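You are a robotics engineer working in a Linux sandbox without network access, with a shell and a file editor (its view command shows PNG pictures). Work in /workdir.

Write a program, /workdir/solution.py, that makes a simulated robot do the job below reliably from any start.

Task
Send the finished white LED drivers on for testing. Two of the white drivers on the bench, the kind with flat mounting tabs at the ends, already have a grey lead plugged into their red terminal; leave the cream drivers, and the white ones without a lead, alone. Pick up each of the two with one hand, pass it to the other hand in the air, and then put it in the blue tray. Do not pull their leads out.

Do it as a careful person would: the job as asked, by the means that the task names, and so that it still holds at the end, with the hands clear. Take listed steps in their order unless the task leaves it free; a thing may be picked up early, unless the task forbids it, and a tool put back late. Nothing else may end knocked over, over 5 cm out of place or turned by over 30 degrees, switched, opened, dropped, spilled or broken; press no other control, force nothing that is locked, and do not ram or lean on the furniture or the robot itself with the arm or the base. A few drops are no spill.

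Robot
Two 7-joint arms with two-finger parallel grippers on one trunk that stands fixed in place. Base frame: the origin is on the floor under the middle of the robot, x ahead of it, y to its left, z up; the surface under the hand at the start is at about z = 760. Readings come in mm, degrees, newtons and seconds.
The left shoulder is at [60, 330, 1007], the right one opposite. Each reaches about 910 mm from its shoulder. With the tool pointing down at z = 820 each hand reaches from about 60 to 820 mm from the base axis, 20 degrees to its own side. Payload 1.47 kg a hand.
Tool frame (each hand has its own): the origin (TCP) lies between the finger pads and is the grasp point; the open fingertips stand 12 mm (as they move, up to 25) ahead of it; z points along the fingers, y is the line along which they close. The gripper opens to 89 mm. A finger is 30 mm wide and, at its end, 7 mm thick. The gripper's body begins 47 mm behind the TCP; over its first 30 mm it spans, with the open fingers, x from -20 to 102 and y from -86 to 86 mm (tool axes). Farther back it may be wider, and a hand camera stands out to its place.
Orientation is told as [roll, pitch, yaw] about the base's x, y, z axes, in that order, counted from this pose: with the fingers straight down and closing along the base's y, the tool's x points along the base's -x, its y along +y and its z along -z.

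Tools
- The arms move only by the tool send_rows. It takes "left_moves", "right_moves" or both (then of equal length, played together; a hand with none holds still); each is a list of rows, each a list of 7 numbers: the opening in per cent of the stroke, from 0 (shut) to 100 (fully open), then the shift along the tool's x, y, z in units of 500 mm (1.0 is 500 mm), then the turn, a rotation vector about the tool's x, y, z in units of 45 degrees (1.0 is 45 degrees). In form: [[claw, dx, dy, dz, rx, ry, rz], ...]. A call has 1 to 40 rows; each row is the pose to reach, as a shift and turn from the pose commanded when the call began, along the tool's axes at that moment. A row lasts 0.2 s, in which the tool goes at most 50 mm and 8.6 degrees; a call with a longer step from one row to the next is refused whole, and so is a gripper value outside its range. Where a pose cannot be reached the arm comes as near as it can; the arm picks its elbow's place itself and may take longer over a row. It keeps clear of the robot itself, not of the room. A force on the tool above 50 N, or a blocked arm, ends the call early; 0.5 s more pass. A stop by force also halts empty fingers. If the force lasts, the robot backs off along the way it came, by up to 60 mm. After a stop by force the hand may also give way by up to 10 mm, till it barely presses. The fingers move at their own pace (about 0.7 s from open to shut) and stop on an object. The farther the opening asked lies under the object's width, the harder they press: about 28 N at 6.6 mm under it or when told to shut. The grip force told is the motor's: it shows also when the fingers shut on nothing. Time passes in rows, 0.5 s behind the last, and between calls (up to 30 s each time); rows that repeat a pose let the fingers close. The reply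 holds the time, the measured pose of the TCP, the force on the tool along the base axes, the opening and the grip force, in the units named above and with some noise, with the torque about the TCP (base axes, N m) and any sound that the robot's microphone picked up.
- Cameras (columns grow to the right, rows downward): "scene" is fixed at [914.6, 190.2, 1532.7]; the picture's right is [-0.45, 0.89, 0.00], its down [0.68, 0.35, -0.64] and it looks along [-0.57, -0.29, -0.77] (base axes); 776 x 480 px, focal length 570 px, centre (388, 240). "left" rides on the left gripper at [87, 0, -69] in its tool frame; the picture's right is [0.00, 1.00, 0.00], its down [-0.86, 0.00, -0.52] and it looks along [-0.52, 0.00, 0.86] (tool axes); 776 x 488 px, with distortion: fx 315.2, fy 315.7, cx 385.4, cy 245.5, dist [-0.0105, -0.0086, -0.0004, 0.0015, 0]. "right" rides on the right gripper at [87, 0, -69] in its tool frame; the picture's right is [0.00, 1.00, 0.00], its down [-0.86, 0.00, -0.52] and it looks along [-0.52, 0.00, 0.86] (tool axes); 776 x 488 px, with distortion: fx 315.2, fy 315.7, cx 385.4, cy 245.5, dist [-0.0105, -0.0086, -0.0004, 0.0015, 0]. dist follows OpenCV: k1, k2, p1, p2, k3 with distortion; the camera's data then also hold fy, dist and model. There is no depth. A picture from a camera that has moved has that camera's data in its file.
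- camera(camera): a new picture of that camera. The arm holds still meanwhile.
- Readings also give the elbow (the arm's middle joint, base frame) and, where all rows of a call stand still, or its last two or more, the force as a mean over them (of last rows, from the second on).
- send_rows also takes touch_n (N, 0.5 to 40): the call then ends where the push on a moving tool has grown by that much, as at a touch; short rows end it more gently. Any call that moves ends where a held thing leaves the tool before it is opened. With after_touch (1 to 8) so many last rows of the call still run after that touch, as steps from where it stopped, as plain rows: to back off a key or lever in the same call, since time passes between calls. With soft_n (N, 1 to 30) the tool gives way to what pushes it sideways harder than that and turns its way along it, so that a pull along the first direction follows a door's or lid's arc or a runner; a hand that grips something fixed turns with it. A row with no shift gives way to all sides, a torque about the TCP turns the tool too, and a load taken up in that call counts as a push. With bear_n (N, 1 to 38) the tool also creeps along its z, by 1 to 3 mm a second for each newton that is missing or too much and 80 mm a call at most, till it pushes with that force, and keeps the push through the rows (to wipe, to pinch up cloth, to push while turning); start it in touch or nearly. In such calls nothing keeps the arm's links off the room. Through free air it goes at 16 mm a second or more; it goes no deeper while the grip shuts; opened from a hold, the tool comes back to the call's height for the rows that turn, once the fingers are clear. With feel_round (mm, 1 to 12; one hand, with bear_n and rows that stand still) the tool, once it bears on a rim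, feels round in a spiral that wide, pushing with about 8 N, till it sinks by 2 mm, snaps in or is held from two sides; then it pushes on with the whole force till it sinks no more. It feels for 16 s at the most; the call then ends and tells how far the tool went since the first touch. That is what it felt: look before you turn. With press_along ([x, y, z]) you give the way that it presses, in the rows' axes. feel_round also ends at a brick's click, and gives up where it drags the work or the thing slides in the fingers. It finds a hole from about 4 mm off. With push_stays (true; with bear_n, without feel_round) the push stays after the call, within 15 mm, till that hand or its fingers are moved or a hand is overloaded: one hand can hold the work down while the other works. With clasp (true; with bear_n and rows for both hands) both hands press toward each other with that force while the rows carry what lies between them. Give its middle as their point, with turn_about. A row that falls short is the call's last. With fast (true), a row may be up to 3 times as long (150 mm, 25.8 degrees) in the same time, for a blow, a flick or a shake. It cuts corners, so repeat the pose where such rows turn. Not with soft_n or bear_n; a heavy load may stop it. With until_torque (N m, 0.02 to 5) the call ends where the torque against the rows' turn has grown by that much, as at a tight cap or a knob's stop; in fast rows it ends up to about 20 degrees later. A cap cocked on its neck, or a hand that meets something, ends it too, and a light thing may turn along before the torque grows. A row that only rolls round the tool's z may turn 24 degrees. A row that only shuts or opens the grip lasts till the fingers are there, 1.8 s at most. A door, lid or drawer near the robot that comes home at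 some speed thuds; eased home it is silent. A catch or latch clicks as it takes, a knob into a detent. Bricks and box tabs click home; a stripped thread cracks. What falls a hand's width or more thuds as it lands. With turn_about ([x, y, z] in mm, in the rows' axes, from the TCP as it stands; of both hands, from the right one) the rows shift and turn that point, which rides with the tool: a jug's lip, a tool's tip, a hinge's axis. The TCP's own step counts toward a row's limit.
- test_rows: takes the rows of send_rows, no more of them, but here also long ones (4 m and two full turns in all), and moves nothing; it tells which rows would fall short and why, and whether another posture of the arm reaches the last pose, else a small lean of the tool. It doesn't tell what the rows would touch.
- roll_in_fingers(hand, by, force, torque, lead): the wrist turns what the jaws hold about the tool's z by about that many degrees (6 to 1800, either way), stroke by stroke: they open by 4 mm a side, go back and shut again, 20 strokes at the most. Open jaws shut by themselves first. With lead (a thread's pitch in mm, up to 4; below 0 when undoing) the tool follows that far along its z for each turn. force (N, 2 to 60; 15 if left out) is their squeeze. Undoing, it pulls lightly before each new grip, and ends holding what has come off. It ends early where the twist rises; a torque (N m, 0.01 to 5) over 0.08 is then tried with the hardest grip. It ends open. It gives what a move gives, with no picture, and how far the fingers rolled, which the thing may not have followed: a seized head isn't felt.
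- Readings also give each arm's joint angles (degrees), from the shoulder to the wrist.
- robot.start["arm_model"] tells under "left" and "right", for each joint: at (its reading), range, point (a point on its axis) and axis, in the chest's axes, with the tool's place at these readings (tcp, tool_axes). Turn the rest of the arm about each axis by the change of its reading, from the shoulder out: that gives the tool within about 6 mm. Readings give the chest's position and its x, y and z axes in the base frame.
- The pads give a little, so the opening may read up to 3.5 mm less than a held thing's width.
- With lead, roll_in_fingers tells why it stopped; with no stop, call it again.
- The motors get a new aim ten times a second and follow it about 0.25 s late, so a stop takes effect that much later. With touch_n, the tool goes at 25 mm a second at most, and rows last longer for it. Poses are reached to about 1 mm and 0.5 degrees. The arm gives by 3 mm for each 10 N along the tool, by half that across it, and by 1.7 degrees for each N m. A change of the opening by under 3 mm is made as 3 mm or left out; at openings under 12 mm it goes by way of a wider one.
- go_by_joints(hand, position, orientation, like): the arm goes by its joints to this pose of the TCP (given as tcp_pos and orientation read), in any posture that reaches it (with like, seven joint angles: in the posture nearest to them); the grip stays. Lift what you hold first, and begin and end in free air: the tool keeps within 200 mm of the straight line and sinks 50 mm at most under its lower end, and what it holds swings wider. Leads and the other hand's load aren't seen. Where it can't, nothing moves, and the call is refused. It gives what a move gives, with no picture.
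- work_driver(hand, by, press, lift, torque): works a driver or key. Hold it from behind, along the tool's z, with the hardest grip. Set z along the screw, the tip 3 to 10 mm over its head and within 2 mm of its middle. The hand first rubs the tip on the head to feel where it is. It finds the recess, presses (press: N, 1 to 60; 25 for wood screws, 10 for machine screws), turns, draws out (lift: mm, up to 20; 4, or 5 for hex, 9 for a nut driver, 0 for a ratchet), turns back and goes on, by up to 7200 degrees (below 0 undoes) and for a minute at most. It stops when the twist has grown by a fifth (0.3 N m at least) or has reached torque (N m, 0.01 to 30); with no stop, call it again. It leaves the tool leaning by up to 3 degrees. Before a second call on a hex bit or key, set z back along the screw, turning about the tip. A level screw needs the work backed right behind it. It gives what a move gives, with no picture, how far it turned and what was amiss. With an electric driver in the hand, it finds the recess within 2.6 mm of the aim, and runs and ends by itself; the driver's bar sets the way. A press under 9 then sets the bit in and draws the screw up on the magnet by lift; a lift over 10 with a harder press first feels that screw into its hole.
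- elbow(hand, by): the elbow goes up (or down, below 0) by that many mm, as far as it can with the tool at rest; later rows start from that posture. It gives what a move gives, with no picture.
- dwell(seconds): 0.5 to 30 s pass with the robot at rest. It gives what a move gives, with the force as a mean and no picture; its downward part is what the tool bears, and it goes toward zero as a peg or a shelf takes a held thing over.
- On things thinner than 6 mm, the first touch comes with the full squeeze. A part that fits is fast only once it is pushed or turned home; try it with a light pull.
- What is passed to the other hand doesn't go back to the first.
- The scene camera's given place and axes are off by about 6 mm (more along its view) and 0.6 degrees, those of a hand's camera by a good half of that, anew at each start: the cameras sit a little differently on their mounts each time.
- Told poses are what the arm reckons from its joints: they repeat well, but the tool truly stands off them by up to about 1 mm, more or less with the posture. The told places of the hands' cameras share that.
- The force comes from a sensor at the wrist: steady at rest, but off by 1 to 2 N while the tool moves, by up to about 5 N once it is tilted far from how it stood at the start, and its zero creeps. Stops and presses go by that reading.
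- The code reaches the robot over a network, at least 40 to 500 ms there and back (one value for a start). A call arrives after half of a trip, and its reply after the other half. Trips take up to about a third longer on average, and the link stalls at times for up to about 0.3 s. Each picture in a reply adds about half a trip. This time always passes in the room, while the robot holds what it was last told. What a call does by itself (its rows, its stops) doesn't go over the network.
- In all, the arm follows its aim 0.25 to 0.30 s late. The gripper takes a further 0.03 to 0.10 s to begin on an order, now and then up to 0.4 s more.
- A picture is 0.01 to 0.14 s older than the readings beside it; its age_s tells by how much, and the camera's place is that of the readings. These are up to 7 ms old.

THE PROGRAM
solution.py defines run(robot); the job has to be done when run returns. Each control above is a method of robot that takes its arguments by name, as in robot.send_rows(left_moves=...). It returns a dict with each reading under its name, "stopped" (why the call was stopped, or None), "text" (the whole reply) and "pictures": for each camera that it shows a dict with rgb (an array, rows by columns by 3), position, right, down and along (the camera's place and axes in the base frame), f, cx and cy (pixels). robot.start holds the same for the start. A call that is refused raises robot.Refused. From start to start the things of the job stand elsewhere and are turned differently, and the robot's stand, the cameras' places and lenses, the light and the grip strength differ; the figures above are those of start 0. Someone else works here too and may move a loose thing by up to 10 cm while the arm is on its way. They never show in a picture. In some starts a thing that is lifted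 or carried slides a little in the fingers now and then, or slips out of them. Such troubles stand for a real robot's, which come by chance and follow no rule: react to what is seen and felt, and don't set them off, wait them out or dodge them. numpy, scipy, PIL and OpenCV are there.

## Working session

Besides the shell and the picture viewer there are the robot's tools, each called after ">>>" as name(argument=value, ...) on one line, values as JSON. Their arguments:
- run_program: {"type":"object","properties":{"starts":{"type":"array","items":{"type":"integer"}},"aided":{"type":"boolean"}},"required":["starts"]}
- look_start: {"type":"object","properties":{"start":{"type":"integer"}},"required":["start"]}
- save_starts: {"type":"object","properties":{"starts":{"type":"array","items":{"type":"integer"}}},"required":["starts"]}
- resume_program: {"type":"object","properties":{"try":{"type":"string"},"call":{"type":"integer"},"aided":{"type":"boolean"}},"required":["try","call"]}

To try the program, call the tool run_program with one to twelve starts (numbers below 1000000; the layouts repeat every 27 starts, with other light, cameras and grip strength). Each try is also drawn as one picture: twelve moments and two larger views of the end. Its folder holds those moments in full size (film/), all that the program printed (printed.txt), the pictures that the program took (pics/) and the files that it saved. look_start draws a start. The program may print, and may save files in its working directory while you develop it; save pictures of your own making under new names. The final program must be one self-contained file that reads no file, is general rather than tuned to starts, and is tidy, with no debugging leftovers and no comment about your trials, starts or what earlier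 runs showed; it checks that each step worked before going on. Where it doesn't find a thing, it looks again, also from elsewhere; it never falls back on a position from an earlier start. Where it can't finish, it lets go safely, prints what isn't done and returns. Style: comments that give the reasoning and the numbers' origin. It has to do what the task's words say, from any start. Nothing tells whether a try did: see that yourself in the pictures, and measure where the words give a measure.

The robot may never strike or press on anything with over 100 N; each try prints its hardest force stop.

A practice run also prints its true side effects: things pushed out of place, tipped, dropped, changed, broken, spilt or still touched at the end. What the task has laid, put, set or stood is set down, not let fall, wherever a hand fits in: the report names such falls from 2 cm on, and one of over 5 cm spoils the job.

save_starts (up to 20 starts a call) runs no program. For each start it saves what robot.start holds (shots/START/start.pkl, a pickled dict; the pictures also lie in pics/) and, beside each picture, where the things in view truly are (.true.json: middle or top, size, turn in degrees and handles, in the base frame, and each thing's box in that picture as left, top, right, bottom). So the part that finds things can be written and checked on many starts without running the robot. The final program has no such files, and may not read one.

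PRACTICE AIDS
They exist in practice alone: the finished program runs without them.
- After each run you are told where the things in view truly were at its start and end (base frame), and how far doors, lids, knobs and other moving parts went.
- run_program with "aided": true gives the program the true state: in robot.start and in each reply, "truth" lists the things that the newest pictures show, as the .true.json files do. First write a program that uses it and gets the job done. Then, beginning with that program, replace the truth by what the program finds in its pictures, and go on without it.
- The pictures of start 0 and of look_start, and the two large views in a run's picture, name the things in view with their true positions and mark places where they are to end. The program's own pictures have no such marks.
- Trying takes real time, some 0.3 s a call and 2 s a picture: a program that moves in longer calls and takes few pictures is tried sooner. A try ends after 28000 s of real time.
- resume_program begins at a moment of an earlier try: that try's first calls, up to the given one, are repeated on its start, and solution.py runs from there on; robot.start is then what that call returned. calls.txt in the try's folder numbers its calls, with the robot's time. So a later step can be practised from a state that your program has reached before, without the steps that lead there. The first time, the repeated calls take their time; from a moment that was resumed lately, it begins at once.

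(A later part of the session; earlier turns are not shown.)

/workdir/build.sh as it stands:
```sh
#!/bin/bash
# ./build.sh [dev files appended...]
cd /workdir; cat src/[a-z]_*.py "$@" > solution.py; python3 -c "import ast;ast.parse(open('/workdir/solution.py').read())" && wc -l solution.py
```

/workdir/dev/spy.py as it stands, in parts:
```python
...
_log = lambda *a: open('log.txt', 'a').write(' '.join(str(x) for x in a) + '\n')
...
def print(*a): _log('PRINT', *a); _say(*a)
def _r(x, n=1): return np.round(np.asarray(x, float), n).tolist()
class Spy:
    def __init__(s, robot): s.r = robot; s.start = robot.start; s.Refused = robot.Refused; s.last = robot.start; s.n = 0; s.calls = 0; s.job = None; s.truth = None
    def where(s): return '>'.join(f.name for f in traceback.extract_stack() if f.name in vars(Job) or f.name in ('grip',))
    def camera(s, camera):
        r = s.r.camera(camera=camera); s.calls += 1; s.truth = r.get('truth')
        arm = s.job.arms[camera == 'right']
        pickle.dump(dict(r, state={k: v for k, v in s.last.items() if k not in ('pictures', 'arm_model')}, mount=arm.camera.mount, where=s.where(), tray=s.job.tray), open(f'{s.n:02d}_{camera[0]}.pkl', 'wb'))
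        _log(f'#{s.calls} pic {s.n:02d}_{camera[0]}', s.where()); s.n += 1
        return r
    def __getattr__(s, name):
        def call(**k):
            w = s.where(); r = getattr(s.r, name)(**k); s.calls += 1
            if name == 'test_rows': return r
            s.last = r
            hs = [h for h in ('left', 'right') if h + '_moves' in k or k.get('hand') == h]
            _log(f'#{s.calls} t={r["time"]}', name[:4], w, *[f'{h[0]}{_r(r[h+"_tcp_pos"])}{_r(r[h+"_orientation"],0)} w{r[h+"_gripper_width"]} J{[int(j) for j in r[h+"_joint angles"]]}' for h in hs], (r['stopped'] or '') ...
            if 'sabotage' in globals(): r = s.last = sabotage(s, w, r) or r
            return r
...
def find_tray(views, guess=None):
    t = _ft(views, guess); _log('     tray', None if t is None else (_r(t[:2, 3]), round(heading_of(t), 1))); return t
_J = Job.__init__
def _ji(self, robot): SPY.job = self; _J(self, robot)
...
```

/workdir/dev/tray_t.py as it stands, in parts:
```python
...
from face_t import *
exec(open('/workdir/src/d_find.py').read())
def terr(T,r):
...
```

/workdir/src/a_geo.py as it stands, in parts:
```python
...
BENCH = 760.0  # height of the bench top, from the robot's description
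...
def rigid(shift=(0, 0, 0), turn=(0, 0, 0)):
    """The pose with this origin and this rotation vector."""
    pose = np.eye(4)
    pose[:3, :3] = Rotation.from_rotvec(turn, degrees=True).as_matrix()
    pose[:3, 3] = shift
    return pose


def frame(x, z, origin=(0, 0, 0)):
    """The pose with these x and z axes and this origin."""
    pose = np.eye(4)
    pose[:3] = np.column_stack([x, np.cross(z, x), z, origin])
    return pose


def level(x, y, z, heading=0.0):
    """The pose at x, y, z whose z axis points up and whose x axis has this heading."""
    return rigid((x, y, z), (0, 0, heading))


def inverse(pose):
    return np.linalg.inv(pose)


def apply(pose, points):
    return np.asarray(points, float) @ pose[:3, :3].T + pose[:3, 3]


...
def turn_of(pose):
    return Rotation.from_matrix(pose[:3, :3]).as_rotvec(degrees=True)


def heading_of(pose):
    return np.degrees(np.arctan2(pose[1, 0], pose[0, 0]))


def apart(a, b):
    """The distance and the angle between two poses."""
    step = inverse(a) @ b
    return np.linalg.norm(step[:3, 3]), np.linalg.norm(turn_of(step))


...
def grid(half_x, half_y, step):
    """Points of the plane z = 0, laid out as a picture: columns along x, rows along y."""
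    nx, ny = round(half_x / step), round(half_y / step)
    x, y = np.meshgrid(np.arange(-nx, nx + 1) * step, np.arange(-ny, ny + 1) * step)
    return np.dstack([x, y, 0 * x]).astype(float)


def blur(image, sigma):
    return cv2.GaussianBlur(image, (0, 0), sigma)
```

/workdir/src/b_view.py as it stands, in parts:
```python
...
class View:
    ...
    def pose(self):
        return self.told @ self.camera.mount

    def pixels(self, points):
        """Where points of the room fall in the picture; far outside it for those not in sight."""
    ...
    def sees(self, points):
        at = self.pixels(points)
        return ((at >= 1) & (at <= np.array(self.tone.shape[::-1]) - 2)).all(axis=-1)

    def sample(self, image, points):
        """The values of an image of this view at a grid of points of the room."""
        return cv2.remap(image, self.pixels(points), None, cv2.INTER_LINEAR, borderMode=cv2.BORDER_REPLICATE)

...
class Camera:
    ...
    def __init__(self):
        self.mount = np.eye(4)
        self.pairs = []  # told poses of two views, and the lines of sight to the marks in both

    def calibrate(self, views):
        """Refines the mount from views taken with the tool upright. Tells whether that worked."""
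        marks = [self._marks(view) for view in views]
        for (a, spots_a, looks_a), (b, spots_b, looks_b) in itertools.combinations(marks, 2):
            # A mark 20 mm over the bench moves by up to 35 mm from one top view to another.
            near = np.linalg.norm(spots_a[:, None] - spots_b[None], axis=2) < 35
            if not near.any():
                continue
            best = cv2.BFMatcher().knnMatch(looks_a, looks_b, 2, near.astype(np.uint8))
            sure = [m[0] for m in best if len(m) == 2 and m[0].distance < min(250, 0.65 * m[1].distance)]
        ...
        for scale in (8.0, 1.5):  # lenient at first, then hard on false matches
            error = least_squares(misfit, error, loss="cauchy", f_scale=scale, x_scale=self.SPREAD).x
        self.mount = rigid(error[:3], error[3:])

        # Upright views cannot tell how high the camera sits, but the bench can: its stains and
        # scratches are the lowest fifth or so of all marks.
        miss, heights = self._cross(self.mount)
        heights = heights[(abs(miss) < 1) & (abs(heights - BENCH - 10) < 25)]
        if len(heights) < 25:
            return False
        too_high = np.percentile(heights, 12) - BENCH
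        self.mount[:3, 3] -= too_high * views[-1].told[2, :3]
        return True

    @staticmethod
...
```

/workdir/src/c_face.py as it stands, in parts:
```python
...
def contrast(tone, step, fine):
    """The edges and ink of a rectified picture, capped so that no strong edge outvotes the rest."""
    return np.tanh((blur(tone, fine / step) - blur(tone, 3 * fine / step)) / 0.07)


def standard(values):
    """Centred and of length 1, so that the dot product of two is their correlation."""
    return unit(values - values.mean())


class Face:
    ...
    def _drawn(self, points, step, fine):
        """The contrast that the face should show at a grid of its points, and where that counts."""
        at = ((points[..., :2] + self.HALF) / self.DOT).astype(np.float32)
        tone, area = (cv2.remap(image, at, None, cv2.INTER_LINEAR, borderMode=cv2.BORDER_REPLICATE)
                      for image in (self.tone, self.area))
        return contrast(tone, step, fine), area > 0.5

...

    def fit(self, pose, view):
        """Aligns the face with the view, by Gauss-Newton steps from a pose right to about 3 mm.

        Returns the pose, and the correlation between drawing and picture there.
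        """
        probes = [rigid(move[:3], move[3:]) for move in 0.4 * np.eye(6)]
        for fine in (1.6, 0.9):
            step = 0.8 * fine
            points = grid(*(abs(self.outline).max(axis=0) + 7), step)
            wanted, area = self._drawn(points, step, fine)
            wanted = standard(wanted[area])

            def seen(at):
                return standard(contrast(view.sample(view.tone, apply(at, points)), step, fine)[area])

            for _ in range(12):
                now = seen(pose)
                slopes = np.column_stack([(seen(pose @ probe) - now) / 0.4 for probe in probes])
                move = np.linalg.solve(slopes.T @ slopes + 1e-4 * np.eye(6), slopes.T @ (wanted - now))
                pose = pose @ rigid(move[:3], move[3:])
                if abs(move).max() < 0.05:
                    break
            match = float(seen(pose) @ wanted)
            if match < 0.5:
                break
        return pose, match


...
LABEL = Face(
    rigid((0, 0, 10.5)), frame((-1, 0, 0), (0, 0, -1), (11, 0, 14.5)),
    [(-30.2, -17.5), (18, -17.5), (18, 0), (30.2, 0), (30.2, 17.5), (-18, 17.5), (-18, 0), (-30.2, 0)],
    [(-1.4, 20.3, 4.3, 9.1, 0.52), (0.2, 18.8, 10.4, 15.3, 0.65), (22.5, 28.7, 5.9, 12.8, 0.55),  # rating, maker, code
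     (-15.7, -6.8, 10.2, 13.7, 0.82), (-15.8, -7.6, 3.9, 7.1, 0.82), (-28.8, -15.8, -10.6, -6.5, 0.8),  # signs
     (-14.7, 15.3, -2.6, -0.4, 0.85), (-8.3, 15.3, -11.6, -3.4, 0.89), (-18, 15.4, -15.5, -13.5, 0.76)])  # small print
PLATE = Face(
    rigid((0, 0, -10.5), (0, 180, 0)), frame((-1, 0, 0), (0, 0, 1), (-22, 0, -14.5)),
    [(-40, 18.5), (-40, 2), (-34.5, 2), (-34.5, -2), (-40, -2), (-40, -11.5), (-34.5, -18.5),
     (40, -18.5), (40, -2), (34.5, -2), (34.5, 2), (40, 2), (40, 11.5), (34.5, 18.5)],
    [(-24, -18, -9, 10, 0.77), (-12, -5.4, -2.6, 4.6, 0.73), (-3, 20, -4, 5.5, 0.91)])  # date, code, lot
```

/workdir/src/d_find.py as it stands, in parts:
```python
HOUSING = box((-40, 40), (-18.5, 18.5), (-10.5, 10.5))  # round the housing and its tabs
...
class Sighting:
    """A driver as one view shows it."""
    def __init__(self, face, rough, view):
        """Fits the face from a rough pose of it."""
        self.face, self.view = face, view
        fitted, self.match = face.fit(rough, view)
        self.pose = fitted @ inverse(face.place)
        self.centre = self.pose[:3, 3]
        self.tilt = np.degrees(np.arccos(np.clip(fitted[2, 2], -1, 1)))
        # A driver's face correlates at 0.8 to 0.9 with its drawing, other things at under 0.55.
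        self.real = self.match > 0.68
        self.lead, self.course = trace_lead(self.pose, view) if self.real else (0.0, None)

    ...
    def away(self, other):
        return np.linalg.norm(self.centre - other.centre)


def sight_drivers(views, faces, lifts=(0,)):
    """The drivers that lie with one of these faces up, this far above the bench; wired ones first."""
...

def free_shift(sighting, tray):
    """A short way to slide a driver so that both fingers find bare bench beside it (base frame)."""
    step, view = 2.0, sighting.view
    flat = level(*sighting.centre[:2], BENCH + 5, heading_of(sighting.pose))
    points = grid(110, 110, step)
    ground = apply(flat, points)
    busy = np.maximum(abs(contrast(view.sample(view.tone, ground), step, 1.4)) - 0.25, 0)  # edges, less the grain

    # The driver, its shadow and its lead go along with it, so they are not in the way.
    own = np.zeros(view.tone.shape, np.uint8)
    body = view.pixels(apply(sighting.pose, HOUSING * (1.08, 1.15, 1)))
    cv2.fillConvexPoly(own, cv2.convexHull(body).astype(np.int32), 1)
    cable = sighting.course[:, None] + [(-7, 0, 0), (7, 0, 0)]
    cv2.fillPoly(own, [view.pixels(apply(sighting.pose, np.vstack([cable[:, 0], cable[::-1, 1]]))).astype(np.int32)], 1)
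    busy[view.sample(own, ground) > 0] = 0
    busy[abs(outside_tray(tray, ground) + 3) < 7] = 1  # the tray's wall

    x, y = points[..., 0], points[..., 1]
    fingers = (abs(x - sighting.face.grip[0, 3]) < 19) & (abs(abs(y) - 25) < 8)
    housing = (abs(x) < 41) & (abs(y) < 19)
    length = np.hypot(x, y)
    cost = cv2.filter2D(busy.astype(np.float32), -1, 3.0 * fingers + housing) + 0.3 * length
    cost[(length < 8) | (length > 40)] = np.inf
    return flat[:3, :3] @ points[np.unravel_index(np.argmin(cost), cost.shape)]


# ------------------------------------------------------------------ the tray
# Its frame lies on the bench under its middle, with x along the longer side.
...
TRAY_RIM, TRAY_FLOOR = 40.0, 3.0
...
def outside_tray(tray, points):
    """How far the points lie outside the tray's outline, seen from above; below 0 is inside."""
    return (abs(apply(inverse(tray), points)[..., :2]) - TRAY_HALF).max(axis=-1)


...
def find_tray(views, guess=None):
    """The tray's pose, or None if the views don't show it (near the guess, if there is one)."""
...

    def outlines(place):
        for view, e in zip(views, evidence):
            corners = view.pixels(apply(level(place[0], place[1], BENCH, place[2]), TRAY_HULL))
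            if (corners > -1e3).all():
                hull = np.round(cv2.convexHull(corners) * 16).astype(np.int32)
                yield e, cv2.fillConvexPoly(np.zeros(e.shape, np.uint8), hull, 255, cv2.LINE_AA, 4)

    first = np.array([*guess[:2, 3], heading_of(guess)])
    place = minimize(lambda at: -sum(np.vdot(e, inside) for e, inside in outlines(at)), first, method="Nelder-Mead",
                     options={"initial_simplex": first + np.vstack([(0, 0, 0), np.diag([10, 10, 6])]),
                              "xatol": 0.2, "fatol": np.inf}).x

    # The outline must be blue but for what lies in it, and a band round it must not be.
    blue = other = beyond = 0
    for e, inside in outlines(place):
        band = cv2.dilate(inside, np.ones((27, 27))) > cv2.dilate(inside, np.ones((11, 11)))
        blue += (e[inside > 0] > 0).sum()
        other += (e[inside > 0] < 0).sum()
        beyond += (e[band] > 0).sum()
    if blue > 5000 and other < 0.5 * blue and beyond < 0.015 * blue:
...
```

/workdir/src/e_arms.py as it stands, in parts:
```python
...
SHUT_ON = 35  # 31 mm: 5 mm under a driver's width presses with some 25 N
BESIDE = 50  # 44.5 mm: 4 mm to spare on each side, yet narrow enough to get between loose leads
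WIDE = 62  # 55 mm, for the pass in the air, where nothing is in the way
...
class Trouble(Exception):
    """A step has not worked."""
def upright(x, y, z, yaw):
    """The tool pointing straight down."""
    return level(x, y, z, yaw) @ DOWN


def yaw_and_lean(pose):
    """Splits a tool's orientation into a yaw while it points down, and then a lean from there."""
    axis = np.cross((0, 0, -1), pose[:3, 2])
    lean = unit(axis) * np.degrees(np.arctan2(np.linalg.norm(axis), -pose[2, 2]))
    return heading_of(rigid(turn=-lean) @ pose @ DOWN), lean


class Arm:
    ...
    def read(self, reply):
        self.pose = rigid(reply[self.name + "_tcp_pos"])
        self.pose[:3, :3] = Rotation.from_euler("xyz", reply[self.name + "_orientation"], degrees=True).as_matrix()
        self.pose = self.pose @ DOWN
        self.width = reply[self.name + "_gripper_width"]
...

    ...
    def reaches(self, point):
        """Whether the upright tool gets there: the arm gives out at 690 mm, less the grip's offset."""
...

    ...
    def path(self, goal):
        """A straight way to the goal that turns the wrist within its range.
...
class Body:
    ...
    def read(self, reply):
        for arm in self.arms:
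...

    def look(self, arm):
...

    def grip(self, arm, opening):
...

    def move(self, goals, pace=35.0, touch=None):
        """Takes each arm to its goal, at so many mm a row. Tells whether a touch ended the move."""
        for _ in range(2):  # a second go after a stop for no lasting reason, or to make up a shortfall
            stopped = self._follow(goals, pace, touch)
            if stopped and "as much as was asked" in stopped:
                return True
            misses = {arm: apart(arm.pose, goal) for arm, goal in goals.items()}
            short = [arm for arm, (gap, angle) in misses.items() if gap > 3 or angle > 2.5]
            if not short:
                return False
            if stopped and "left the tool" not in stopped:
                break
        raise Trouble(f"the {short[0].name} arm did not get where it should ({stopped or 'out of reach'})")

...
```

```bash
cd /workdir; cp -r src dev/src_v1; python3 - <<'E'
import re
def sub(path, old, new):
    s=open(path).read(); assert s.count(old)==1,(path,old,s.count(old)); open(path,'w').write(s.replace(old,new))

# camera: remembers whether it is calibrated
sub('src/b_view.py','''        self.mount = np.eye(4)
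        self.pairs = []''','''        self.mount = np.eye(4)
        self.calibrated = False
        self.pairs = []''')
sub('src/b_view.py','''"""Refines the mount from views taken with the tool upright. Tells whether that worked."""''','''"""Refines the mount from views taken with the tool upright, if they share enough marks."""''')
sub('src/b_view.py','''< 40:
            return False''','''< 40:
            return''')
sub('src/b_view.py','''        if len(heights) < 25:
            return False
        too_high = np.percentile(heights, 12) - BENCH
        self.mount[:3, 3] -= too_high * views[-1].told[2, :3]
        return True
''','''        if len(heights) >= 25:
            too_high = np.percentile(heights, 12) - BENCH
            self.mount[:3, 3] -= too_high * views[-1].told[2, :3]
            self.calibrated = True
''')

# face: matcher shared by fit and in-hand search
sub('src/c_face.py','''        probes = [rigid(move[:3], move[3:]) for move in 0.4 * np.eye(6)]
        for fine in (1.6, 0.9):
            step = 0.8 * fine
            points = grid(*(abs(self.outline).max(axis=0) + 7), step)
            wanted, area = self._drawn(points, step, fine)
            wanted = standard(wanted[area])

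            def seen(at):
                return standard(contrast(view.sample(view.tone, apply(at, points)), step, fine)[area])

            for _ in range(12):''','''        probes = [rigid(move[:3], move[3:]) for move in 0.4 * np.eye(6)]
        for fine in (1.6, 0.9):
            wanted, seen = self.compare(view, fine)
            for _ in range(12):''')
sub('src/c_face.py','''    def fit(self, pose, view):''','''    def compare(self, view, fine):
        """The drawing as a vector, and a function that gives the view's like vector for a pose."""
        step = 0.8 * fine
        points = grid(*(abs(self.outline).max(axis=0) + 7), step)
        wanted, area = self._drawn(points, step, fine)

        def seen(pose):
            return standard(contrast(view.sample(view.tone, apply(pose, points)), step, fine)[area])

        return standard(wanted[area]), seen

    def fit(self, pose, view):''')

s=open('src/d_find.py').read()
a=s.index('def free_shift'); b=s.index('# ------------------------------------------------------------------ the tray')
s=s[:a]+'''def sight_load(face, load, tool, view):
    """The pose of a held driver in the tool's frame, sought round this one; None if it is not seen."""
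    wanted, seen = face.compare(view, 1.1)

    def slid(by):  # the jaws leave it free only to shift along x and z and to pitch about y
        return rigid((by[0], 0, by[1]), (0, by[2], 0)) @ load

    def miss(by):
        return -seen(tool @ slid(by) @ face.place) @ wanted

    first = min(itertools.product(range(-10, 11, 2), range(-4, 17, 2), (-12, 0, 12)), key=miss)
    best = refine(miss, first, (1, 1, 4))
    return slid(best) if -miss(best) > 0.45 else None  # in the hand's shade it matches at 0.55 to 0.85


'''+s[b:]
s=s.replace('''    first = np.array([*guess[:2, 3], heading_of(guess)])
    place = minimize(lambda at: -sum(np.vdot(e, inside) for e, inside in outlines(at)), first, method="Nelder-Mead",
                     options={"initial_simplex": first + np.vstack([(0, 0, 0), np.diag([10, 10, 6])]),
                              "xatol": 0.2, "fatol": np.inf}).x
''','''    place = refine(lambda at: -sum(np.vdot(e, inside) for e, inside in outlines(at)),
                   (*guess[:2, 3], heading_of(guess)), (10, 10, 6))
''')
s=s.replace('''        self.pose = fitted @ inverse(face.place)
''','''        self.pose = fitted @ inverse(face.place)
        # One view is least sure of the distance, but no corner can lie under the bench.
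        sight = self.pose[:3, 3] - view.pose[:3, 3]
        self.pose[:3, 3] += sight * min(0, (BENCH - 3 - apply(self.pose, HOUSING)[:, 2].min()) / sight[2])
''')
s+='''

# ------------------------------------------------------------------ free room


def finger_room(face):
    """Points that the open fingers take up, in the driver's frame, with 2 mm to spare.

    They stand from 22 to 29 mm off its middle at the tips, and to 38 mm at the height of a rim.
    """
    points = grid(17, 39, 2.0).reshape(-1, 3)
    return points[abs(points[:, 1]) > 19] + (face.grip[0, 3], 0, 0)


def on_wall(tray, points):
    return abs(outside_tray(tray, points) + 3) < 4  # from the rim's outside to the wall's foot


def crowding(poses, seen, view, tray):
    """How much would be in the way of this driver, and of the fingers beside it, at each pose."""
    step = 2.0
    ground = view.ground(BENCH + 5, step)
    tone = view.sample(view.tone, ground)
    busy = np.maximum(abs(contrast(tone, step, 1.4)) - 0.25, 0)  # edges, less the grain
    # What is under half as bright as the bench, and not the tray, is the floor or some dark thing.
    busy[(tone < np.percentile(view.tone, 90) - 0.8) & (outside_tray(tray, ground) > 0)] = 1
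    if view is seen.view:  # the driver, its shadow and its lead go along, so they are not in the way
        own = np.zeros(view.tone.shape, np.uint8)
        cv2.fillConvexPoly(own, cv2.convexHull(view.pixels(apply(seen.pose, HOUSING * 1.12))).astype(np.int32), 1)
        cable = np.vstack([seen.course - (7, 0, 0), seen.course[::-1] + (7, 0, 0)])
        cv2.fillPoly(own, [view.pixels(apply(seen.pose, cable)).astype(np.int32)], 1)
        busy[view.sample(own, ground) > 0] = 0
    busy[~view.sees(ground)] = 1
    busy[on_wall(tray, ground)] = 5

    def under(points):
        at = np.array([(apply(pose, points) - ground[0, 0])[:, :2] / step for pose in poses], np.float32)
        return cv2.remap(busy.astype(np.float32), at, None, cv2.INTER_LINEAR, borderValue=1).mean(axis=1)

    return 2 * under(finger_room(seen.face)) + under(grid(41, 19, 2.0).reshape(-1, 3)) + 0.2 * under(seen.course)
'''
open('src/d_find.py','w').write(s)

sub('src/a_geo.py','''def blur(image, sigma):''','''def refine(cost, first, steps):
    """The minimum of a cost near a first guess, to 0.2 mm or degrees, begun with steps of this size."""
    simplex = np.vstack([first, first + np.diag(steps)])
    return minimize(cost, first, method="Nelder-Mead",
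                    options={"initial_simplex": simplex, "xatol": 0.2, "fatol": np.inf}).x


def blur(image, sigma):''')

sub('src/e_arms.py','''BESIDE = 50''','''NARROW = 15  # 13 mm: both fingertips fit on a driver's top
BESIDE = 50''')
s=open('src/e_arms.py').read()
a=s.index('    def move(self')
s=s[:a]+'''    def move(self, goals, **manner):
        """Takes each arm to its goal. Tells whether a touch (see touch_n) ended the move."""
        for _ in range(2):  # a second go after a stop for no lasting reason, or to make up a shortfall
            stopped = self.follow(goals, **manner)
            if stopped and "as much as was asked" in stopped:
                return True
            misses = {arm: apart(arm.pose, goal) for arm, goal in goals.items()}
            short = [arm for arm, (gap, angle) in misses.items() if gap > 3 or angle > 2.5]
            if not short:
                return False
            if stopped and "left the tool" not in stopped:
                break
        raise Trouble(f"the {short[0].name} arm did not get where it should ({stopped or 'out of reach'})")

    def follow(self, goals, pace=35.0, **manner):
        """Sends the rows to the goals, each of at most this many mm. Tells why they were stopped, if so."""
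        paths = {arm: arm.path(goal) for arm, goal in goals.items()}
        # A row may turn by 8.6 degrees, and a call's rotation vectors must stay under half a turn.
        count = int(np.ceil(max(max(length / pace, turn / 7.5, 1) for _, length, turn in paths.values())))
        shares = np.append(np.arange(1, count + 1) / count, 1.0)
        for part in np.array_split(shares, -(-len(shares) // 22)):
            rows = {}
            for arm, (pose_at, _, _) in paths.items():
                steps = [inverse(pose_at(part[0] - 1 / count)) @ pose_at(share) for share in part]
                rows[arm.name + "_moves"] = [[arm.opening, *(s[:3, 3] / 500).tolist(), *(turn_of(s) / 45).tolist()]
                                             for s in steps]
            reply = self.robot.send_rows(**rows, **manner)
            self.read(reply)
            if reply["stopped"]:
                return reply["stopped"]
        return None


'''
open('src/e_arms.py','w').write(s)
E
cat > src/f_job.py <<'E'
# ------------------------------------------------------------------ the job

CARRY = BENCH + 190  # TCP height for travel: what hangs from the hand clears stacks 125 mm tall
PASS = BENCH + 220  # for the pass: the lead hangs down by 140 mm, over a rim 40 mm high


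def back(pose, distance):
    """The tool's pose drawn back along its fingers."""
    return pose @ rigid((0, 0, -distance))


def raised(pose, height):
    """The pose moved straight up or down to this height."""
    return rigid((0, 0, height - pose[2, 3])) @ pose


def lying(face):
    """The pose of a driver on the plane z = 0 with this face up."""
    return rigid((0, 0, 10.5), (0, 0, 0) if face is LABEL else (0, 180, 0))


class Driver:
    """One of the two drivers that are to be sent on."""

    def __init__(self, seen):
        self.seen = seen  # its latest sighting
        self.passed = False
        self.done = False


class Job(Body):
    def __init__(self, robot):
        super().__init__(robot)
        self.drivers = []
        self.tray = None
        self.giver, self.taker = self.arms
        self.meeting = None  # x and y of the pass

    def other(self, arm):
        return self.arms[arm is self.arms[0]]

    # ---- looking

    def survey(self, spots):
        """Looks at a spot of the bench with each of these arms, from three sides."""
        views = {arm: [] if arm.camera.pairs else [self.look(arm)] for arm in spots}
        yaws = (0, 90, 180) if min(arm.wrist for arm in spots) < -60 else (180, 90, 0)
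        for arm in spots:
            arm.opening = 100
        for yaw in yaws:
            self.move({arm: upright(x, y, PASS, arm.side * yaw) for arm, (x, y) in spots.items()})
            for arm in spots:
                views[arm].append(self.look(arm))
        for arm in spots:
            if not arm.camera.calibrated:
                arm.camera.calibrate(views[arm])
        return [view for arm in spots for view in views[arm][-3:]]

    def sweeps(self):
        """Views of the bench, from further places each time that more are asked for."""
        for x, y in ((520, 200), (590, 330), (450, 450), (420, 170)):
            yield self.survey({arm: (x, arm.side * y) for arm in self.arms})

    def find_all(self):
        views, wired = [], []
        for fresh in self.sweeps():
            views += fresh
            self.tray = find_tray(views)
            wired = [s for s in sight_drivers(views, [LABEL]) if s.wired]
            if len(wired) < 2:
                wired = [s for s in sight_drivers(views, [LABEL, PLATE], (0, 20)) if s.wired]
            if len(wired) >= 2 and self.tray is not None and all(arm.camera.calibrated for arm in self.arms):
                break
        if self.tray is None or not wired:
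            raise Trouble("the blue tray was not found" if wired else "no wired driver was found")
        wired = sorted(wired, key=lambda s: -s.lead)[:2]
        # The one nearer the tray goes first, so that the other is not carried over it.
        self.drivers = [Driver(s) for s in sorted(wired, key=lambda s: np.linalg.norm(s.centre - self.tray[:3, 3]))]
        x, y, _ = np.mean([s.centre for s in wired], axis=0)
        self.giver, self.taker = self.arms[::1 if y > self.tray[1, 3] else -1]
        self.meeting = np.clip(x, 480, 595), 60 * self.taker.side

    def tell_apart(self, driver, sightings):
        """Of these sightings, the wired one nearest to where this driver was, leaving out the other driver."""
        wired = [s for s in sightings if s.wired]
        for other in self.drivers:
            nearest = min(wired, key=other.seen.away, default=None)
            if other is not driver and nearest and nearest.away(other.seen) < 25:
                wired.remove(nearest)
        return min(wired, key=driver.seen.away, default=None)

    def look_again(self, arm, driver, expected=None):
        """A fresh sighting of a driver that should lie under the hand."""
        view, face = self.look(arm), driver.seen.face
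        seen = Sighting(face, (driver.seen.pose if expected is None else expected) @ face.place, view)
        if not seen.real:
            seen = self.tell_apart(driver, sight_drivers([view], [LABEL, PLATE]))
        if seen is None:
            raise Trouble("the driver is not where it was")
        driver.seen = seen
        return seen

    def update_tray(self, views, guess=None):
        """Takes over the tray's pose as these views show it. Tells by how far it has moved, or None."""
        tray = find_tray(views, guess)
        if tray is None:
            return None
        if apart(tray, self.tray)[1] > 90:  # it looks the same turned end for end
            tray = tray @ level(0, 0, 0, 180)
        moved, self.tray = apart(tray, self.tray)[0], tray
        return moved

    def find_again(self, driver, spot):
        """Looks for a driver, first round this spot and then all over the bench."""
        arm = self.arms[bool(spot[1] < 0)]
        near = self.survey({arm: np.clip(spot[:2], (450, -450), (590, 450))})
        for views in itertools.chain([near], self.sweeps()):
            self.update_tray(views)
            for lifts in ((0,), (18, 36)):  # on the bench, or else propped up on something
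                seen = self.tell_apart(driver, sight_drivers(views, [LABEL, PLATE], lifts))
                if seen:
                    driver.seen = seen
                    return
        raise Trouble("a driver that was lost could not be found again")

    def in_tray(self, driver):
        corners = apply(driver.seen.pose, HOUSING)
        return outside_tray(self.tray, corners).max() < 0 and driver.seen.centre[2] < BENCH + TRAY_RIM - 10

    def feel_load(self, arm, view):
        """Notes how the driver sits in the hand now: it may have slid in the fingers."""
        load = sight_load(arm.face, arm.load, arm.pose, view)
        if load is not None:
            arm.load = load

    # ---- moving

    def rise(self, arm):
        if arm.pose[2, 3] < CARRY - 5:
            self.move({arm: raised(arm.pose, CARRY)})

    def parking(self, arm):
        return upright(400, arm.side * 400, PASS + 20, 180)

    def park(self, arm):
        if apart(arm.pose, self.parking(arm))[0] > 5:
            self.rise(arm)
            self.move({arm: self.parking(arm)})

    def grasp_of(self, seen):
        """The tool's pose for gripping a driver as it lies."""
        top = seen.pose @ seen.face.place
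        if seen.tilt < 7:  # one view gives tilt to 4 degrees and height to 3 mm: within that, it lies flat
            floor = BENCH + (TRAY_FLOOR if outside_tray(self.tray, seen.centre) < 0 else 0)
            height = top[2, 3] if top[2, 3] > floor + seen.face.height + 4 else floor + seen.face.height
            top = level(*top[:2, 3], height, heading_of(top))
        return top @ inverse(seen.face.place) @ seen.face.grip

    def hover(self, arm, driver, distance):
        """Brings the open hand to this far over its grip, by looking and correcting in turn."""
        arm.opening = BESIDE
        for _ in range(4):
            grasp = self.grasp_of(driver.seen)
            goal = back(grasp, distance)
            if np.linalg.norm(goal[:2, 3] - arm.pose[:2, 3]) > 45 or apart(goal, arm.pose)[1] > 25:
                self.rise(arm)
                self.move({arm: raised(goal, CARRY)})
            if self.move({arm: goal}, touch_n=6):
                raise Trouble("something stands in the way of the hand")
            gap, angle = apart(grasp, self.grasp_of(self.look_again(arm, driver)))
            if gap < 10 and angle < 10:
                return driver.seen
            distance = 110
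        raise Trouble("the driver does not keep its place")

    def pick(self, arm, driver):
        """Takes a driver off the bench with a deep grip, and lifts it."""
        self.park(self.other(arm))
        for attempt in range(6):
            overview = self.hover(arm, driver, 110)
            if not on_wall(self.tray, apply(overview.pose, finger_room(overview.face))).any():
                grasp = self.grasp_of(self.hover(arm, driver, 48))
                self.move({arm: back(grasp, 30)}, touch_n=3) or self.move({arm: grasp}, touch_n=3)
                short = -apply(inverse(grasp), arm.pose[:3, 3])[2]
                if short < 3.5 + 1.5 * attempt:
                    if short > 1:
                        self.move({arm: back(arm.pose, 1)})  # off what the fingers touched
                    self.grip(arm, SHUT_ON)
                    if arm.gripping:
                        arm.face = driver.seen.face
                        arm.load = inverse(arm.pose) @ grasp @ inverse(arm.face.grip)
                        self.rise(arm)
                        return
                    self.grip(arm, BESIDE)
                self.move({arm: back(grasp, 48)})
            self.slide(arm, driver, overview)
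        raise Trouble("there is no room for the fingers beside the driver")

    def slide(self, arm, driver, overview):
        """Slides a driver to freer room nearby, with the fingertips pressed on its top."""
        shifts = [s for s in grid(45, 45, 3.0).reshape(-1, 3) if 8 < np.linalg.norm(s) < 45]
        costs = crowding([rigid(s) @ overview.pose for s in shifts], overview, overview.view, self.tray)
        shift = rigid(shifts[np.argmin(costs + 0.003 * np.linalg.norm(shifts, axis=1))])
        top = driver.seen.pose @ driver.seen.face.place
        press = upright(*top[:3, 3] + (0, 0, 25), yaw_and_lean(arm.pose)[0])
        arm.opening = NARROW
        self.move({arm: back(press, 25)})
        if self.move({arm: back(press, -10)}, touch_n=3):
            self.follow({arm: shift @ arm.pose}, pace=4.0, bear_n=5)
        self.move({arm: back(arm.pose, 25)})
        arm.opening = BESIDE
        self.move({arm: shift @ back(self.grasp_of(driver.seen), 110)})
        self.look_again(arm, driver, shift @ driver.seen.pose)

    def hand_over(self, driver):
        """Passes the driver in the air, with the hands level and face to face."""
        giver, taker, (x, y) = self.giver, self.taker, self.meeting
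        offer = frame((1, 0, 0), (0, -giver.side, 0), (x, y, PASS))
        other_face = PLATE if giver.face is LABEL else LABEL
        beside = giver.face.grip[0, 3] - other_face.grip[0, 3]
        taker.opening = WIDE
        self.move({giver: upright(x, y + giver.side * 60, PASS, 180), taker: upright(x, y + taker.side * 250, PASS, 180)})
        self.move({giver: offer, taker: offer @ rigid((beside, 0, 100), (180, 0, 0))})
        self.feel_load(giver, self.look(giver))
        depth = apply(giver.load, other_face.grip[:3, 3])[2]
        take = giver.pose @ rigid((beside, 0, depth), (180, 0, 0))
        self.move({taker: back(take, 30)})
        if self.move({taker: take}, touch_n=5):
            raise Trouble("the taking hand met something")
        self.grip(taker, SHUT_ON)
        if not taker.gripping:
            raise Trouble("the taking hand got no grip")
        taker.load, taker.face = inverse(taker.pose) @ giver.pose @ giver.load, other_face
        giver.load, driver.passed = None, True
        self.grip(giver, WIDE)
        self.move({giver: back(giver.pose, 100)})
        self.move({giver: self.parking(giver), taker: upright(x, y + taker.side * 120, PASS, 180)})

    def slots(self, face):
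        """The two poses of a driver in the tray: across its ends, each lead running along it.

        45 mm from the middle leaves room for a finger at the wall and for the lead's 135 mm; 8 mm
        toward the red end lets each lead pass the tab of the other driver.
        """
        return [self.tray @ level(0, 0, TRAY_FLOOR, heading) @ lying(face) @ rigid((8, 45, 0)) for heading in (90, 270)]

    def place(self, driver):
        """Sets the held driver down in the tray."""
        arm = self.taker
        inside = [d.seen.centre for d in self.drivers if d is not driver and self.in_tray(d)]

        def cost(slot):
            crowd = sum(max(0, 80 - np.linalg.norm(slot[:3, 3] - centre)) for centre in inside)
            return 10 * crowd + arm.path(slot @ inverse(arm.load))[2]

        which = int(np.argmin([cost(slot) for slot in self.slots(arm.face)]))

        def release():
            return self.slots(arm.face)[which] @ inverse(arm.load)

        for _ in range(4):
            self.rise(arm)
            self.move({arm: upright(*self.tray[:2, 3], CARRY, yaw_and_lean(release())[0])})
            view = self.look(arm)
            self.feel_load(arm, view)
            moved = self.update_tray([view])
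            if moved is None:
                self.update_tray(self.survey({arm: self.tray[:2, 3]}))
            elif moved < 15:
                self.move({arm: raised(release(), release()[2, 3] + 60)})
                moved = self.update_tray([self.look(arm)], self.tray)
                if moved is not None and moved < 8:
                    self.set_down(arm, driver, release())
                    return
        raise Trouble("the tray does not keep its place")

    def put_aside(self, arm, driver):
        """Sets the held driver down on bare bench, where both hands reach it."""
        x, _ = self.meeting
        self.rise(arm)
        self.park(self.other(arm))
        self.move({arm: upright(x, 0, PASS, 180)})
        view = self.look(arm)
        self.feel_load(arm, view)
        spots = [p for p in apply(rigid((x, 0, 0)), grid(80, 150, 10.0).reshape(-1, 3))
                 if all(a.reaches(p) for a in self.arms) and outside_tray(self.tray, p) > 40]
        poses = [level(*p[:2], BENCH, heading) @ lying(arm.face) for p in spots for heading in range(0, 360, 45)]
        release = poses[np.argmin(crowding(poses, driver.seen, view, self.tray))] @ inverse(arm.load)
        self.move({arm: raised(release, CARRY)})
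        self.move({arm: raised(release, release[2, 3] + 60)})
        self.set_down(arm, driver, release)

    def set_down(self, arm, driver, release):
        """Lowers the held driver till it bears, lets go, lifts the hand off and looks how it lies."""
        self.move({arm: raised(release, release[2, 3] + 25)})
        self.move({arm: raised(release, release[2, 3] - 8)}, touch_n=2.5)
        expected, arm.load, driver.seen.face = arm.pose @ arm.load, None, arm.face
        self.grip(arm, BESIDE)
        self.move({arm: back(arm.pose, 110)})
        self.look_again(arm, driver, expected)

    # ---- the whole

    def step(self, driver):
        """Does the next thing that this driver needs."""
        giver, taker = self.giver, self.taker
        if giver.load is not None:
            self.hand_over(driver)
        elif taker.load is not None and driver.passed:
            self.place(driver)
            driver.done = self.in_tray(driver)
        elif taker.load is not None:
            self.put_aside(taker, driver)
        elif taker.reaches(driver.seen.centre) and (driver.passed or not giver.reaches(driver.seen.centre)):
            self.pick(taker, driver)
        elif giver.reaches(driver.seen.centre):
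            driver.passed = False
            self.pick(giver, driver)
        else:
            raise Trouble("a driver lies out of reach")

    def deliver(self, driver):
        mishaps, shaken = 0, False
        while not driver.done and mishaps < 6:
            try:
                if shaken:
                    self.regroup(driver)
                    shaken = False
                self.step(driver)
            except Trouble as trouble:
                print("Trouble:", trouble)
                mishaps, shaken = mishaps + 1, True

    def regroup(self, driver):
        """After a mishap: gets the empty hands out of the way, and looks where the driver is."""
        spot = (self.taker if driver.passed else self.giver).pose[:3, 3].copy()
        empty = [arm for arm in self.arms if arm.load is None and apart(arm.pose, self.parking(arm))[0] > 5]
        for arm in empty:
            if arm.opening == SHUT_ON:
                self.grip(arm, BESIDE)
            if arm.pose[2, 3] < CARRY - 5 or arm.pose[2, 2] > -0.5:
                self.follow({arm: back(arm.pose, 80)})
        for arm in empty:
            self.park(arm)
        if all(arm.load is None for arm in self.arms):
            self.find_again(driver, spot)


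def run(robot):
    job = Job(robot)
    try:
        job.find_all()
        for driver in job.drivers:
            job.deliver(driver)
            print(driver.done)
        job.park(job.taker)
    except Trouble as trouble:
        print("Not done:", trouble)
E
python3 - <<'E'
s=open('/workdir/dev/spy.py').read()
s=s.replace("""J{[int(j) for j in r[h+"_joint angles"]]}' for h in hs], (r['stopped'] or '')[:90])""","""F{_r(r[h+"_force"],0)} J{[int(j) for j in r[h+"_joint angles"]]}'.replace(', ',',').replace('.0,',',').replace('.0]',']') for h in hs], (r['stopped'] or '')[-60:])""")
s=s.replace("if f.name in vars(Job) or f.name in ('grip',))","if (f.name in vars(Job) or f.name in ('grip',)) and f.name not in ('deliver','step'))")
s=s.replace("round(heading_of(t), 1)))","float(round(heading_of(t), 1))))")
s=s.replace("_J = Job.__init__","""_sl = sight_load
def sight_load(face, load, tool, view):
    l = _sl(face, load, tool, view); _log('     load', None if l is None else (_r(l[:3, 3]), _r(turn_of(l @ face.grip), 0))); return l
_J = Job.__init__""")
open('/workdir/dev/spy.py','w').write(s)
E
cat > dev/lg.sh <<'E'
#!/bin/bash
# compact log: lg.sh run_dir [from_pattern] 
sed 's/ J\[[^]]*\]//g; s/ send / /; s/ t=[0-9.]*//' /workdir/runs/$1/log.txt | grep -v "survey" | cut -c1-170
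E
chmod +x dev/lg.sh; ./build.sh dev/spy.py
```

```text
1039 solution.py
```

>>> run_program(starts=[7,4], aided=true)

```text
start 7: the program ran to its end; ended at 145 s after 84 calls; force stops 0; side effects: none; picture: runs/013_start7/film.png
truly, at the start (base frame, mm): wired flanged led driver middle [555.0, 127.0, 770.0], turned -137.0 degrees; tray wired top [583.0, -298.0, 763.0], turned 116.0 degrees; wired flanged led driver middle [632.0, 222.0, 770.0], turned 147.0 degrees; flanged led driver middle [684.0, 335.0, 874.0], turned 30.0 degrees; flanged led driver middle [655.0, 302.0, 833.0], turned 27.0 degrees; flanged led driver middle [683.0, 337.0, 853.0], turned 30.0 degrees; flanged led driver middle [653.0, 305.0, 812.0], turned 28.0 degrees; flanged led driver middle [720.0, 350.0, 874.0], turned 30.0 degrees; flanged led driver middle [683.0, 336.0, 833.0], turned 30.0 degrees; flanged led driver middle [718.0, 353.0, 853.0], turned 29.0 degrees; flanged led driver middle [654.0, 303.0, 791.0], turned 28.0 degrees; flanged led driver middle [682.0, 338.0, 812.0], turned 31.0 degrees; terminal release button middle [654.0, 240.0, 775.0], slid to -0.0 (shut 0.0, open 2.0); flanged led driver middle [716.0, 356.0, 833.0], turned 29.0 degrees; lead plug middle [601.0, 238.0, 766.0], turned to 0.4 degrees (shut 0.0, open 75.0); lead cable middle [572.0, 195.0, 772.0], turned to 1.6 degrees (shut 0.0, open 75.0)
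truly, at the end (base frame, mm): wired flanged led driver middle [557.0, -261.0, 774.0], turned 116.0 degrees; tray wired top [583.0, -298.0, 763.0], turned 116.0 degrees; wired flanged led driver middle [606.0, -336.0, 774.0], turned -64.0 degrees; terminal screwdriver middle [519.0, 489.0, 768.0], turned 60.0 degrees; lead plug middle [562.0, -382.0, 771.0], turned to -1.7 degrees (shut 0.0, open 75.0); lead cable middle [550.0, -330.0, 771.0], turned to -3.9 degrees (shut 0.0, open 75.0); output lead middle [541.0, -297.0, 773.0], turned 116.0 degrees; TO TEST tray middle [583.0, -298.0, 780.0], turned 116.0 degrees; flanged led driver middle [684.0, 335.0, 874.0], turned 30.0 degrees; flanged led driver middle [655.0, 302.0, 833.0], turned 27.0 degrees; flanged led driver middle [683.0, 337.0, 853.0], turned 30.0 degrees; flanged led driver middle [653.0, 305.0, 812.0], turned 28.0 degrees; terminal release button middle [627.0, -317.0, 770.0], slid to -0.0 (shut 0.0, open 2.0); output lead middle [623.0, -301.0, 775.0], turned -64.0 degrees; flanged led driver middle [683.0, 336.0, 833.0], turned 30.0 degrees; lead cable middle [609.0, -271.0, 774.0], turned to -3.4 degrees (shut 0.0, open 75.0)
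truly, parts that move: terminal release button slides from 0 (shut) to 2 (open) mm: -0 at the start, -0 to -0 on the way, -0 at the end; lead plug turns from 0 (shut) to 75 (open) degrees: 0.4 at the start, -1.7 to 1 on the way, -1.7 at the end; lead cable turns from 0 (shut) to 75 (open) degrees: 1.6 at the start, -3.9 to 3.1 on the way, 0.4 at the end; lead cable turns from 0 (shut) to 75 (open) degrees: 1.6 at the start, 1.6 to 1.6 on the way, 1.6 at the end; lead plug turns from 0 (shut) to 75 (open) degrees: 0.4 at the start, 0.4 to 0.4 on the way, 0.4 at the end; lead plug turns from 0 (shut) to 75 (open) degrees: -0.9 at the start, -0.9 to 0.1 on the way, 0.1 at the end; lead plug turns from 0 (shut) to 75 (open) degrees: -1.4 at the start, -1.4 to -1.4 on the way, -1.4 at the end; lead cable turns from 0 (shut) to 75 (open) degrees: -1.2 at the start, -1.2 to -1.2 on the way, -1.2 at the end
True
True

start 4: the program ran to its end; ended at 159 s after 88 calls; force stops 0; side effects: none; picture: runs/013_start4/film.png
truly, at the start (base frame, mm): wired flanged led driver middle [505.0, 127.0, 770.0], turned -137.0 degrees; tray wired top [514.0, -341.0, 763.0], turned -99.0 degrees; wired flanged led driver middle [582.0, 222.0, 770.0], turned 147.0 degrees; terminal release button middle [493.0, 153.0, 775.0], slid to -0.0 (shut 0.0, open 2.0); output lead middle [502.0, 166.0, 772.0], turned -137.0 degrees; lead cable middle [522.0, 195.0, 772.0], turned to 1.6 degrees (shut 0.0, open 75.0); lead plug middle [512.0, 86.0, 769.0], turned to -1.4 degrees (shut 0.0, open 75.0); lead plug middle [542.0, 144.0, 764.0], turned to -0.9 degrees (shut 0.0, open 75.0); lead cable middle [498.0, 74.0, 762.0], turned to -0.6 degrees (shut 0.0,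 open 75.0); lead plug middle [451.0, 51.0, 764.0], turned to -0.7 degrees (shut 0.0, open 75.0); lead plug middle [503.0, 64.0, 766.0], turned to -0.2 degrees (shut 0.0, open 75.0); output lead middle [536.0, 88.0, 762.0], turned -68.0 degrees; lead cable middle [561.0, 105.0, 767.0], turned to -1.2 degrees (shut 0.0, open 75.0); lead cable middle [549.0, 90.0, 765.0], turned to -0.2 degrees (shut 0.0, open 75.0); lead plug middle [551.0, 238.0, 766.0], turned to 0.4 degrees (shut 0.0, open 75.0); lead plug middle [532.0, 55.0, 768.0], turned to -0.5 degrees (shut 0.0, open 75.0)
truly, at the end (base frame, mm): wired flanged led driver middle [514.0, -295.0, 774.0], turned 81.0 degrees; tray wired top [514.0, -341.0, 763.0], turned -99.0 degrees; wired flanged led driver middle [514.0, -385.0, 774.0], turned -99.0 degrees; lead plug middle [449.0, -397.0, 772.0], turned to -1.5 degrees (shut 0.0, open 75.0); lead cable middle [468.0, -348.0, 771.0], turned to -2.9 degrees (shut 0.0, open 75.0); terminal screwdriver middle [469.0, 489.0, 768.0], turned 60.0 degrees; output lead middle [480.0, -315.0, 773.0], turned 81.0 degrees; TO TEST tray middle [514.0, -341.0, 780.0], turned -99.0 degrees; terminal release button middle [542.0, -381.0, 770.0], slid to -0.0 (shut 0.0, open 2.0); output lead middle [548.0, -366.0, 775.0], turned -99.0 degrees; flanged led driver middle [605.0, 302.0, 833.0], turned 27.0 degrees; lead cable middle [553.0, -333.0, 774.0], turned to -3.6 degrees (shut 0.0, open 75.0); lead plug middle [564.0, -281.0, 773.0], turned to -1.5 degrees (shut 0.0, open 75.0); flanged led driver middle [604.0, 303.0, 791.0], turned 28.0 degrees; flanged led driver middle [605.0, 302.0, 770.0], turned 28.0 degrees; lead plug middle [542.0, 144.0, 764.0], turned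 to 0.1 degrees (shut 0.0, open 75.0)
truly, parts that move: terminal release button slides from 0 (shut) to 2 (open) mm: -0 at the start, -0 to -0 on the way, -0 at the end; lead cable turns from 0 (shut) to 75 (open) degrees: 1.6 at the start, 1.5 to 1.6 on the way, 1.5 at the end; lead plug turns from 0 (shut) to 75 (open) degrees: -1.4 at the start, -1.4 to -1.4 on the way, -1.4 at the end; lead plug turns from 0 (shut) to 75 (open) degrees: -0.9 at the start, -0.9 to 0.1 on the way, 0.1 at the end; lead cable turns from 0 (shut) to 75 (open) degrees: -0.6 at the start, -0.6 to -0.6 on the way, -0.6 at the end; lead plug turns from 0 (shut) to 75 (open) degrees: -0.7 at the start, -0.7 to -0.6 on the way, -0.6 at the end; lead plug turns from 0 (shut) to 75 (open) degrees: -0.2 at the start, -0.2 to -0.2 on the way, -0.2 at the end; lead cable turns from 0 (shut) to 75 (open) degrees: -1.2 at the start, -1.2 to -1.2 on the way, -1.2 at the end
True
True
```

```bash
cd /workdir; dev/lg.sh 013_start4 | sed -n '5,48p'; grep -h "load (\|load N" runs/013*/log.txt | tr -d '\n'; echo; dev/lg.sh 013_start7 | grep -A14 "slide" | grep "slide\|seen" | head -14
```

```text
     seen LABEL [583.2, 223.5, 770.0] hd 57 tilt 3 m 0.9 lead 0.12 err [1.2, 1.5, 0.0]
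     seen LABEL [582.5, 222.8, 772.4] hd 58 tilt 7 m 0.93 lead 0.0 err [0.5, 0.8, 2.4]
     seen LABEL [505.2, 127.5, 768.7] hd 133 tilt 3 m 0.89 lead 0.15 err [0.2, 0.5, -1.3]
     seen LABEL [835.4, -339.2, 780.9] hd -173 tilt 2 m 0.82 lead 0.0 err [330.4, -466.2, 10.9]
#12 pick>park r[400.3,-400.5,998.7][-0,0,-180] w88.8 F[0,0,0] 
#13 pick>hover l[509.3,155.4,949.4][10,4,134] w44.8 F[-0,0,1] 
#14 pick>hover l[508.6,155.9,895.7][10,4,134] w44.8 F[0,0,1] 
#15 pic 08_l pick>hover>look_again
     seen LABEL [505.8, 127.9, 772.0] hd 133 tilt 6 m 0.86 lead 0.18 err [0.8, 0.9, 2.0]
#16 pick>hover l[499.7,135.9,895][-0,0,132] w44.8 F[0,0,0] 
#17 pic 09_l pick>hover>look_again
     seen LABEL [505.8, 128.1, 769.9] hd 133 tilt 3 m 0.91 lead 0.2 err [0.8, 1.1, -0.1]
#18 pick>hover l[498.2,135.9,832.9][0,-0,134] w44.8 F[0,0,0] 
#19 pic 10_l pick>hover>look_again
     seen LABEL [505.4, 127.7, 769.3] hd 134 tilt 4 m 0.87 lead 0.2 err [0.4, 0.7, -0.7]
#20 pick l[498.3,135.8,814.8][-0,-0,134] w44.8 F[0,-0,0] 
#21 pick l[499.1,136.1,791.1][-0,-0,134] w44.8 F[0,0,1] ose now lies on the row's line, as far along as the tool got
#22 pick l[497.7,136.2,833.3][-0,-0,134] w44.8 F[0,-0,0] 
#23 pick>slide l[506.2,127.8,829][0,-0,134] w13.6 F[0,-0,0] 
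#24 pick>slide l[506.2,128.6,806.3][-0,0,134] w13.6 F[0,0,1] ose now lies on the row's line, as far along as the tool got
#25 pick>slide l[495.6,130.2,806.3][-0,0,134] w13.6 F[1,0,4] 
#26 pick>slide l[494,131.1,827.7][-0,0,134] w13.6 F[0,-0,0] 
#27 pick>slide l[496,130.3,831.3][-0,0,134] w13.6 F[0,-0,0] 
#28 pick>slide l[486,138.7,895.8][0,0,134] w44.8 F[0,0,0] 
#29 pic 11_l pick>slide>look_again
     seen LABEL [494.4, 130.2, 770.6] hd 133 tilt 4 m 0.91 lead 0.18 err [1.4, 1.2, 0.6]
#30 pick>hover l[487.4,138.4,894.4][0,0,134] w44.8 F[0,-0,0] 
#31 pic 12_l pick>hover>look_again
     seen LABEL [494.4, 130.2, 769.9] hd 133 tilt 3 m 0.91 lead 0.17 err [1.4, 1.2, -0.1]
#32 pick>hover l[486.8,137.7,832.7][0,-0,133] w44.8 F[0,0,0] 
#33 pic 13_l pick>hover>look_again
     seen LABEL [494.2, 129.6, 769.8] hd 133 tilt 3 m 0.88 lead 0.21 err [1.2, 0.6, -0.2]
#34 pick l[487.8,137.7,815.7][0,0,134] w44.8 F[-0,0,0] 
#35 pick l[487.1,138.1,784.9][-0,0,134] w44.8 F[0,-0,0] 
#36 pick>grip l[487.3,138.2,785.9][0,0,134] w35.6 F[-1,0,4] 
#37 pick>rise l[487.7,138.3,949.1][0,0,134] w35.6 F[0,-0,-0] 
#38 hand_over l[544,-0.8,978.8][-0,-0,179] w35.6 F[0,-0,-0] r[544.9,-309.9,979.5][0,0,-180] w54.8 F[1,0,0] 
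#39 hand_over l[544.8,-59.9,981.1][90,0,-180] w35.6 F[-4,2,4] r[578.5,-160.3,980.3][-90,-0,-180] w54.8 F[-0,-0,0] 
#40 pic 14_l hand_over
     load ([11.7, 0.3, 22.3], [-0.0, -5.0, 0.0])
#41 hand_over r[577.3,-128.1,982][-90,0,-180] w54.8 F[-1,-0,0] 
#42 hand_over r[578.1,-98.9,981][-90,0,-180] w54.8 F[-1,-0,0] 
#43 hand_over>grip r[578,-99.1,980.9][-90,0,-180] w36.8 F[-0,-0,1] 
#44 hand_over>grip l[544.9,-59.9,980.8][90,0,-180] w54.8 F[-4,2,5] 
     load ([11.7, 0.3, 22.3], [-0.0, -5.0, 0.0])     load ([-22.9, -0.3, 17.4], [-0.0, 3.0, -0.0])     load ([12.8, 0.2, 16.4], [-0.0, -2.0, 0.0])     load ([-23.1, -0.2, 19.3], [-0.0, 3.0, -0.0])     load ([9.9, -0.4, 19.7], [-0.0, -4.0, 0.0])     load ([-24.7, 0.6, 18.3], [0.0, -0.0, -0.0])     load ([8.5, -0.0, 17.0], [0.0, -2.0, -0.0])     load ([-25.6, -0.0, 19.4], [0.0, 1.0, -0.0])
#21 pick>slide l[554.8,126.2,830.3][0,0,134] w12.8 F[-0,0,-0] 
#22 pick>slide l[554.4,125.5,805.8][0,0,134] w12.8 F[-0,-0,0] ose now lies on the row's line, as far along as the tool got
#23 pick>slide l[538.2,143.2,805.6][-0,0,134] w12.8 F[1,-1,4] 
#24 pick>slide l[536.3,143.9,828][0,0,134] w12.8 F[-0,0,0] 
#25 pick>slide l[538.3,142.9,831.1][0,0,134] w12.8 F[-0,0,-0] 
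#26 pick>slide l[528.5,151.7,894.6][0,0,134] w44.7 F[-0,-0,-0] 
#27 pic 10_l pick>slide>look_again
     seen LABEL [535.8, 145.2, 770.5] hd 133 tilt 4 m 0.91 lead 0.18 err [-1.2, -0.8, 0.5]
     seen LABEL [536.3, 145.3, 769.9] hd 133 tilt 3 m 0.91 lead 0.17 err [-0.7, -0.7, -0.1]
     seen LABEL [536.9, 144.3, 771.6] hd 133 tilt 3 m 0.87 lead 0.2 err [-0.1, -1.7, 1.6]
```

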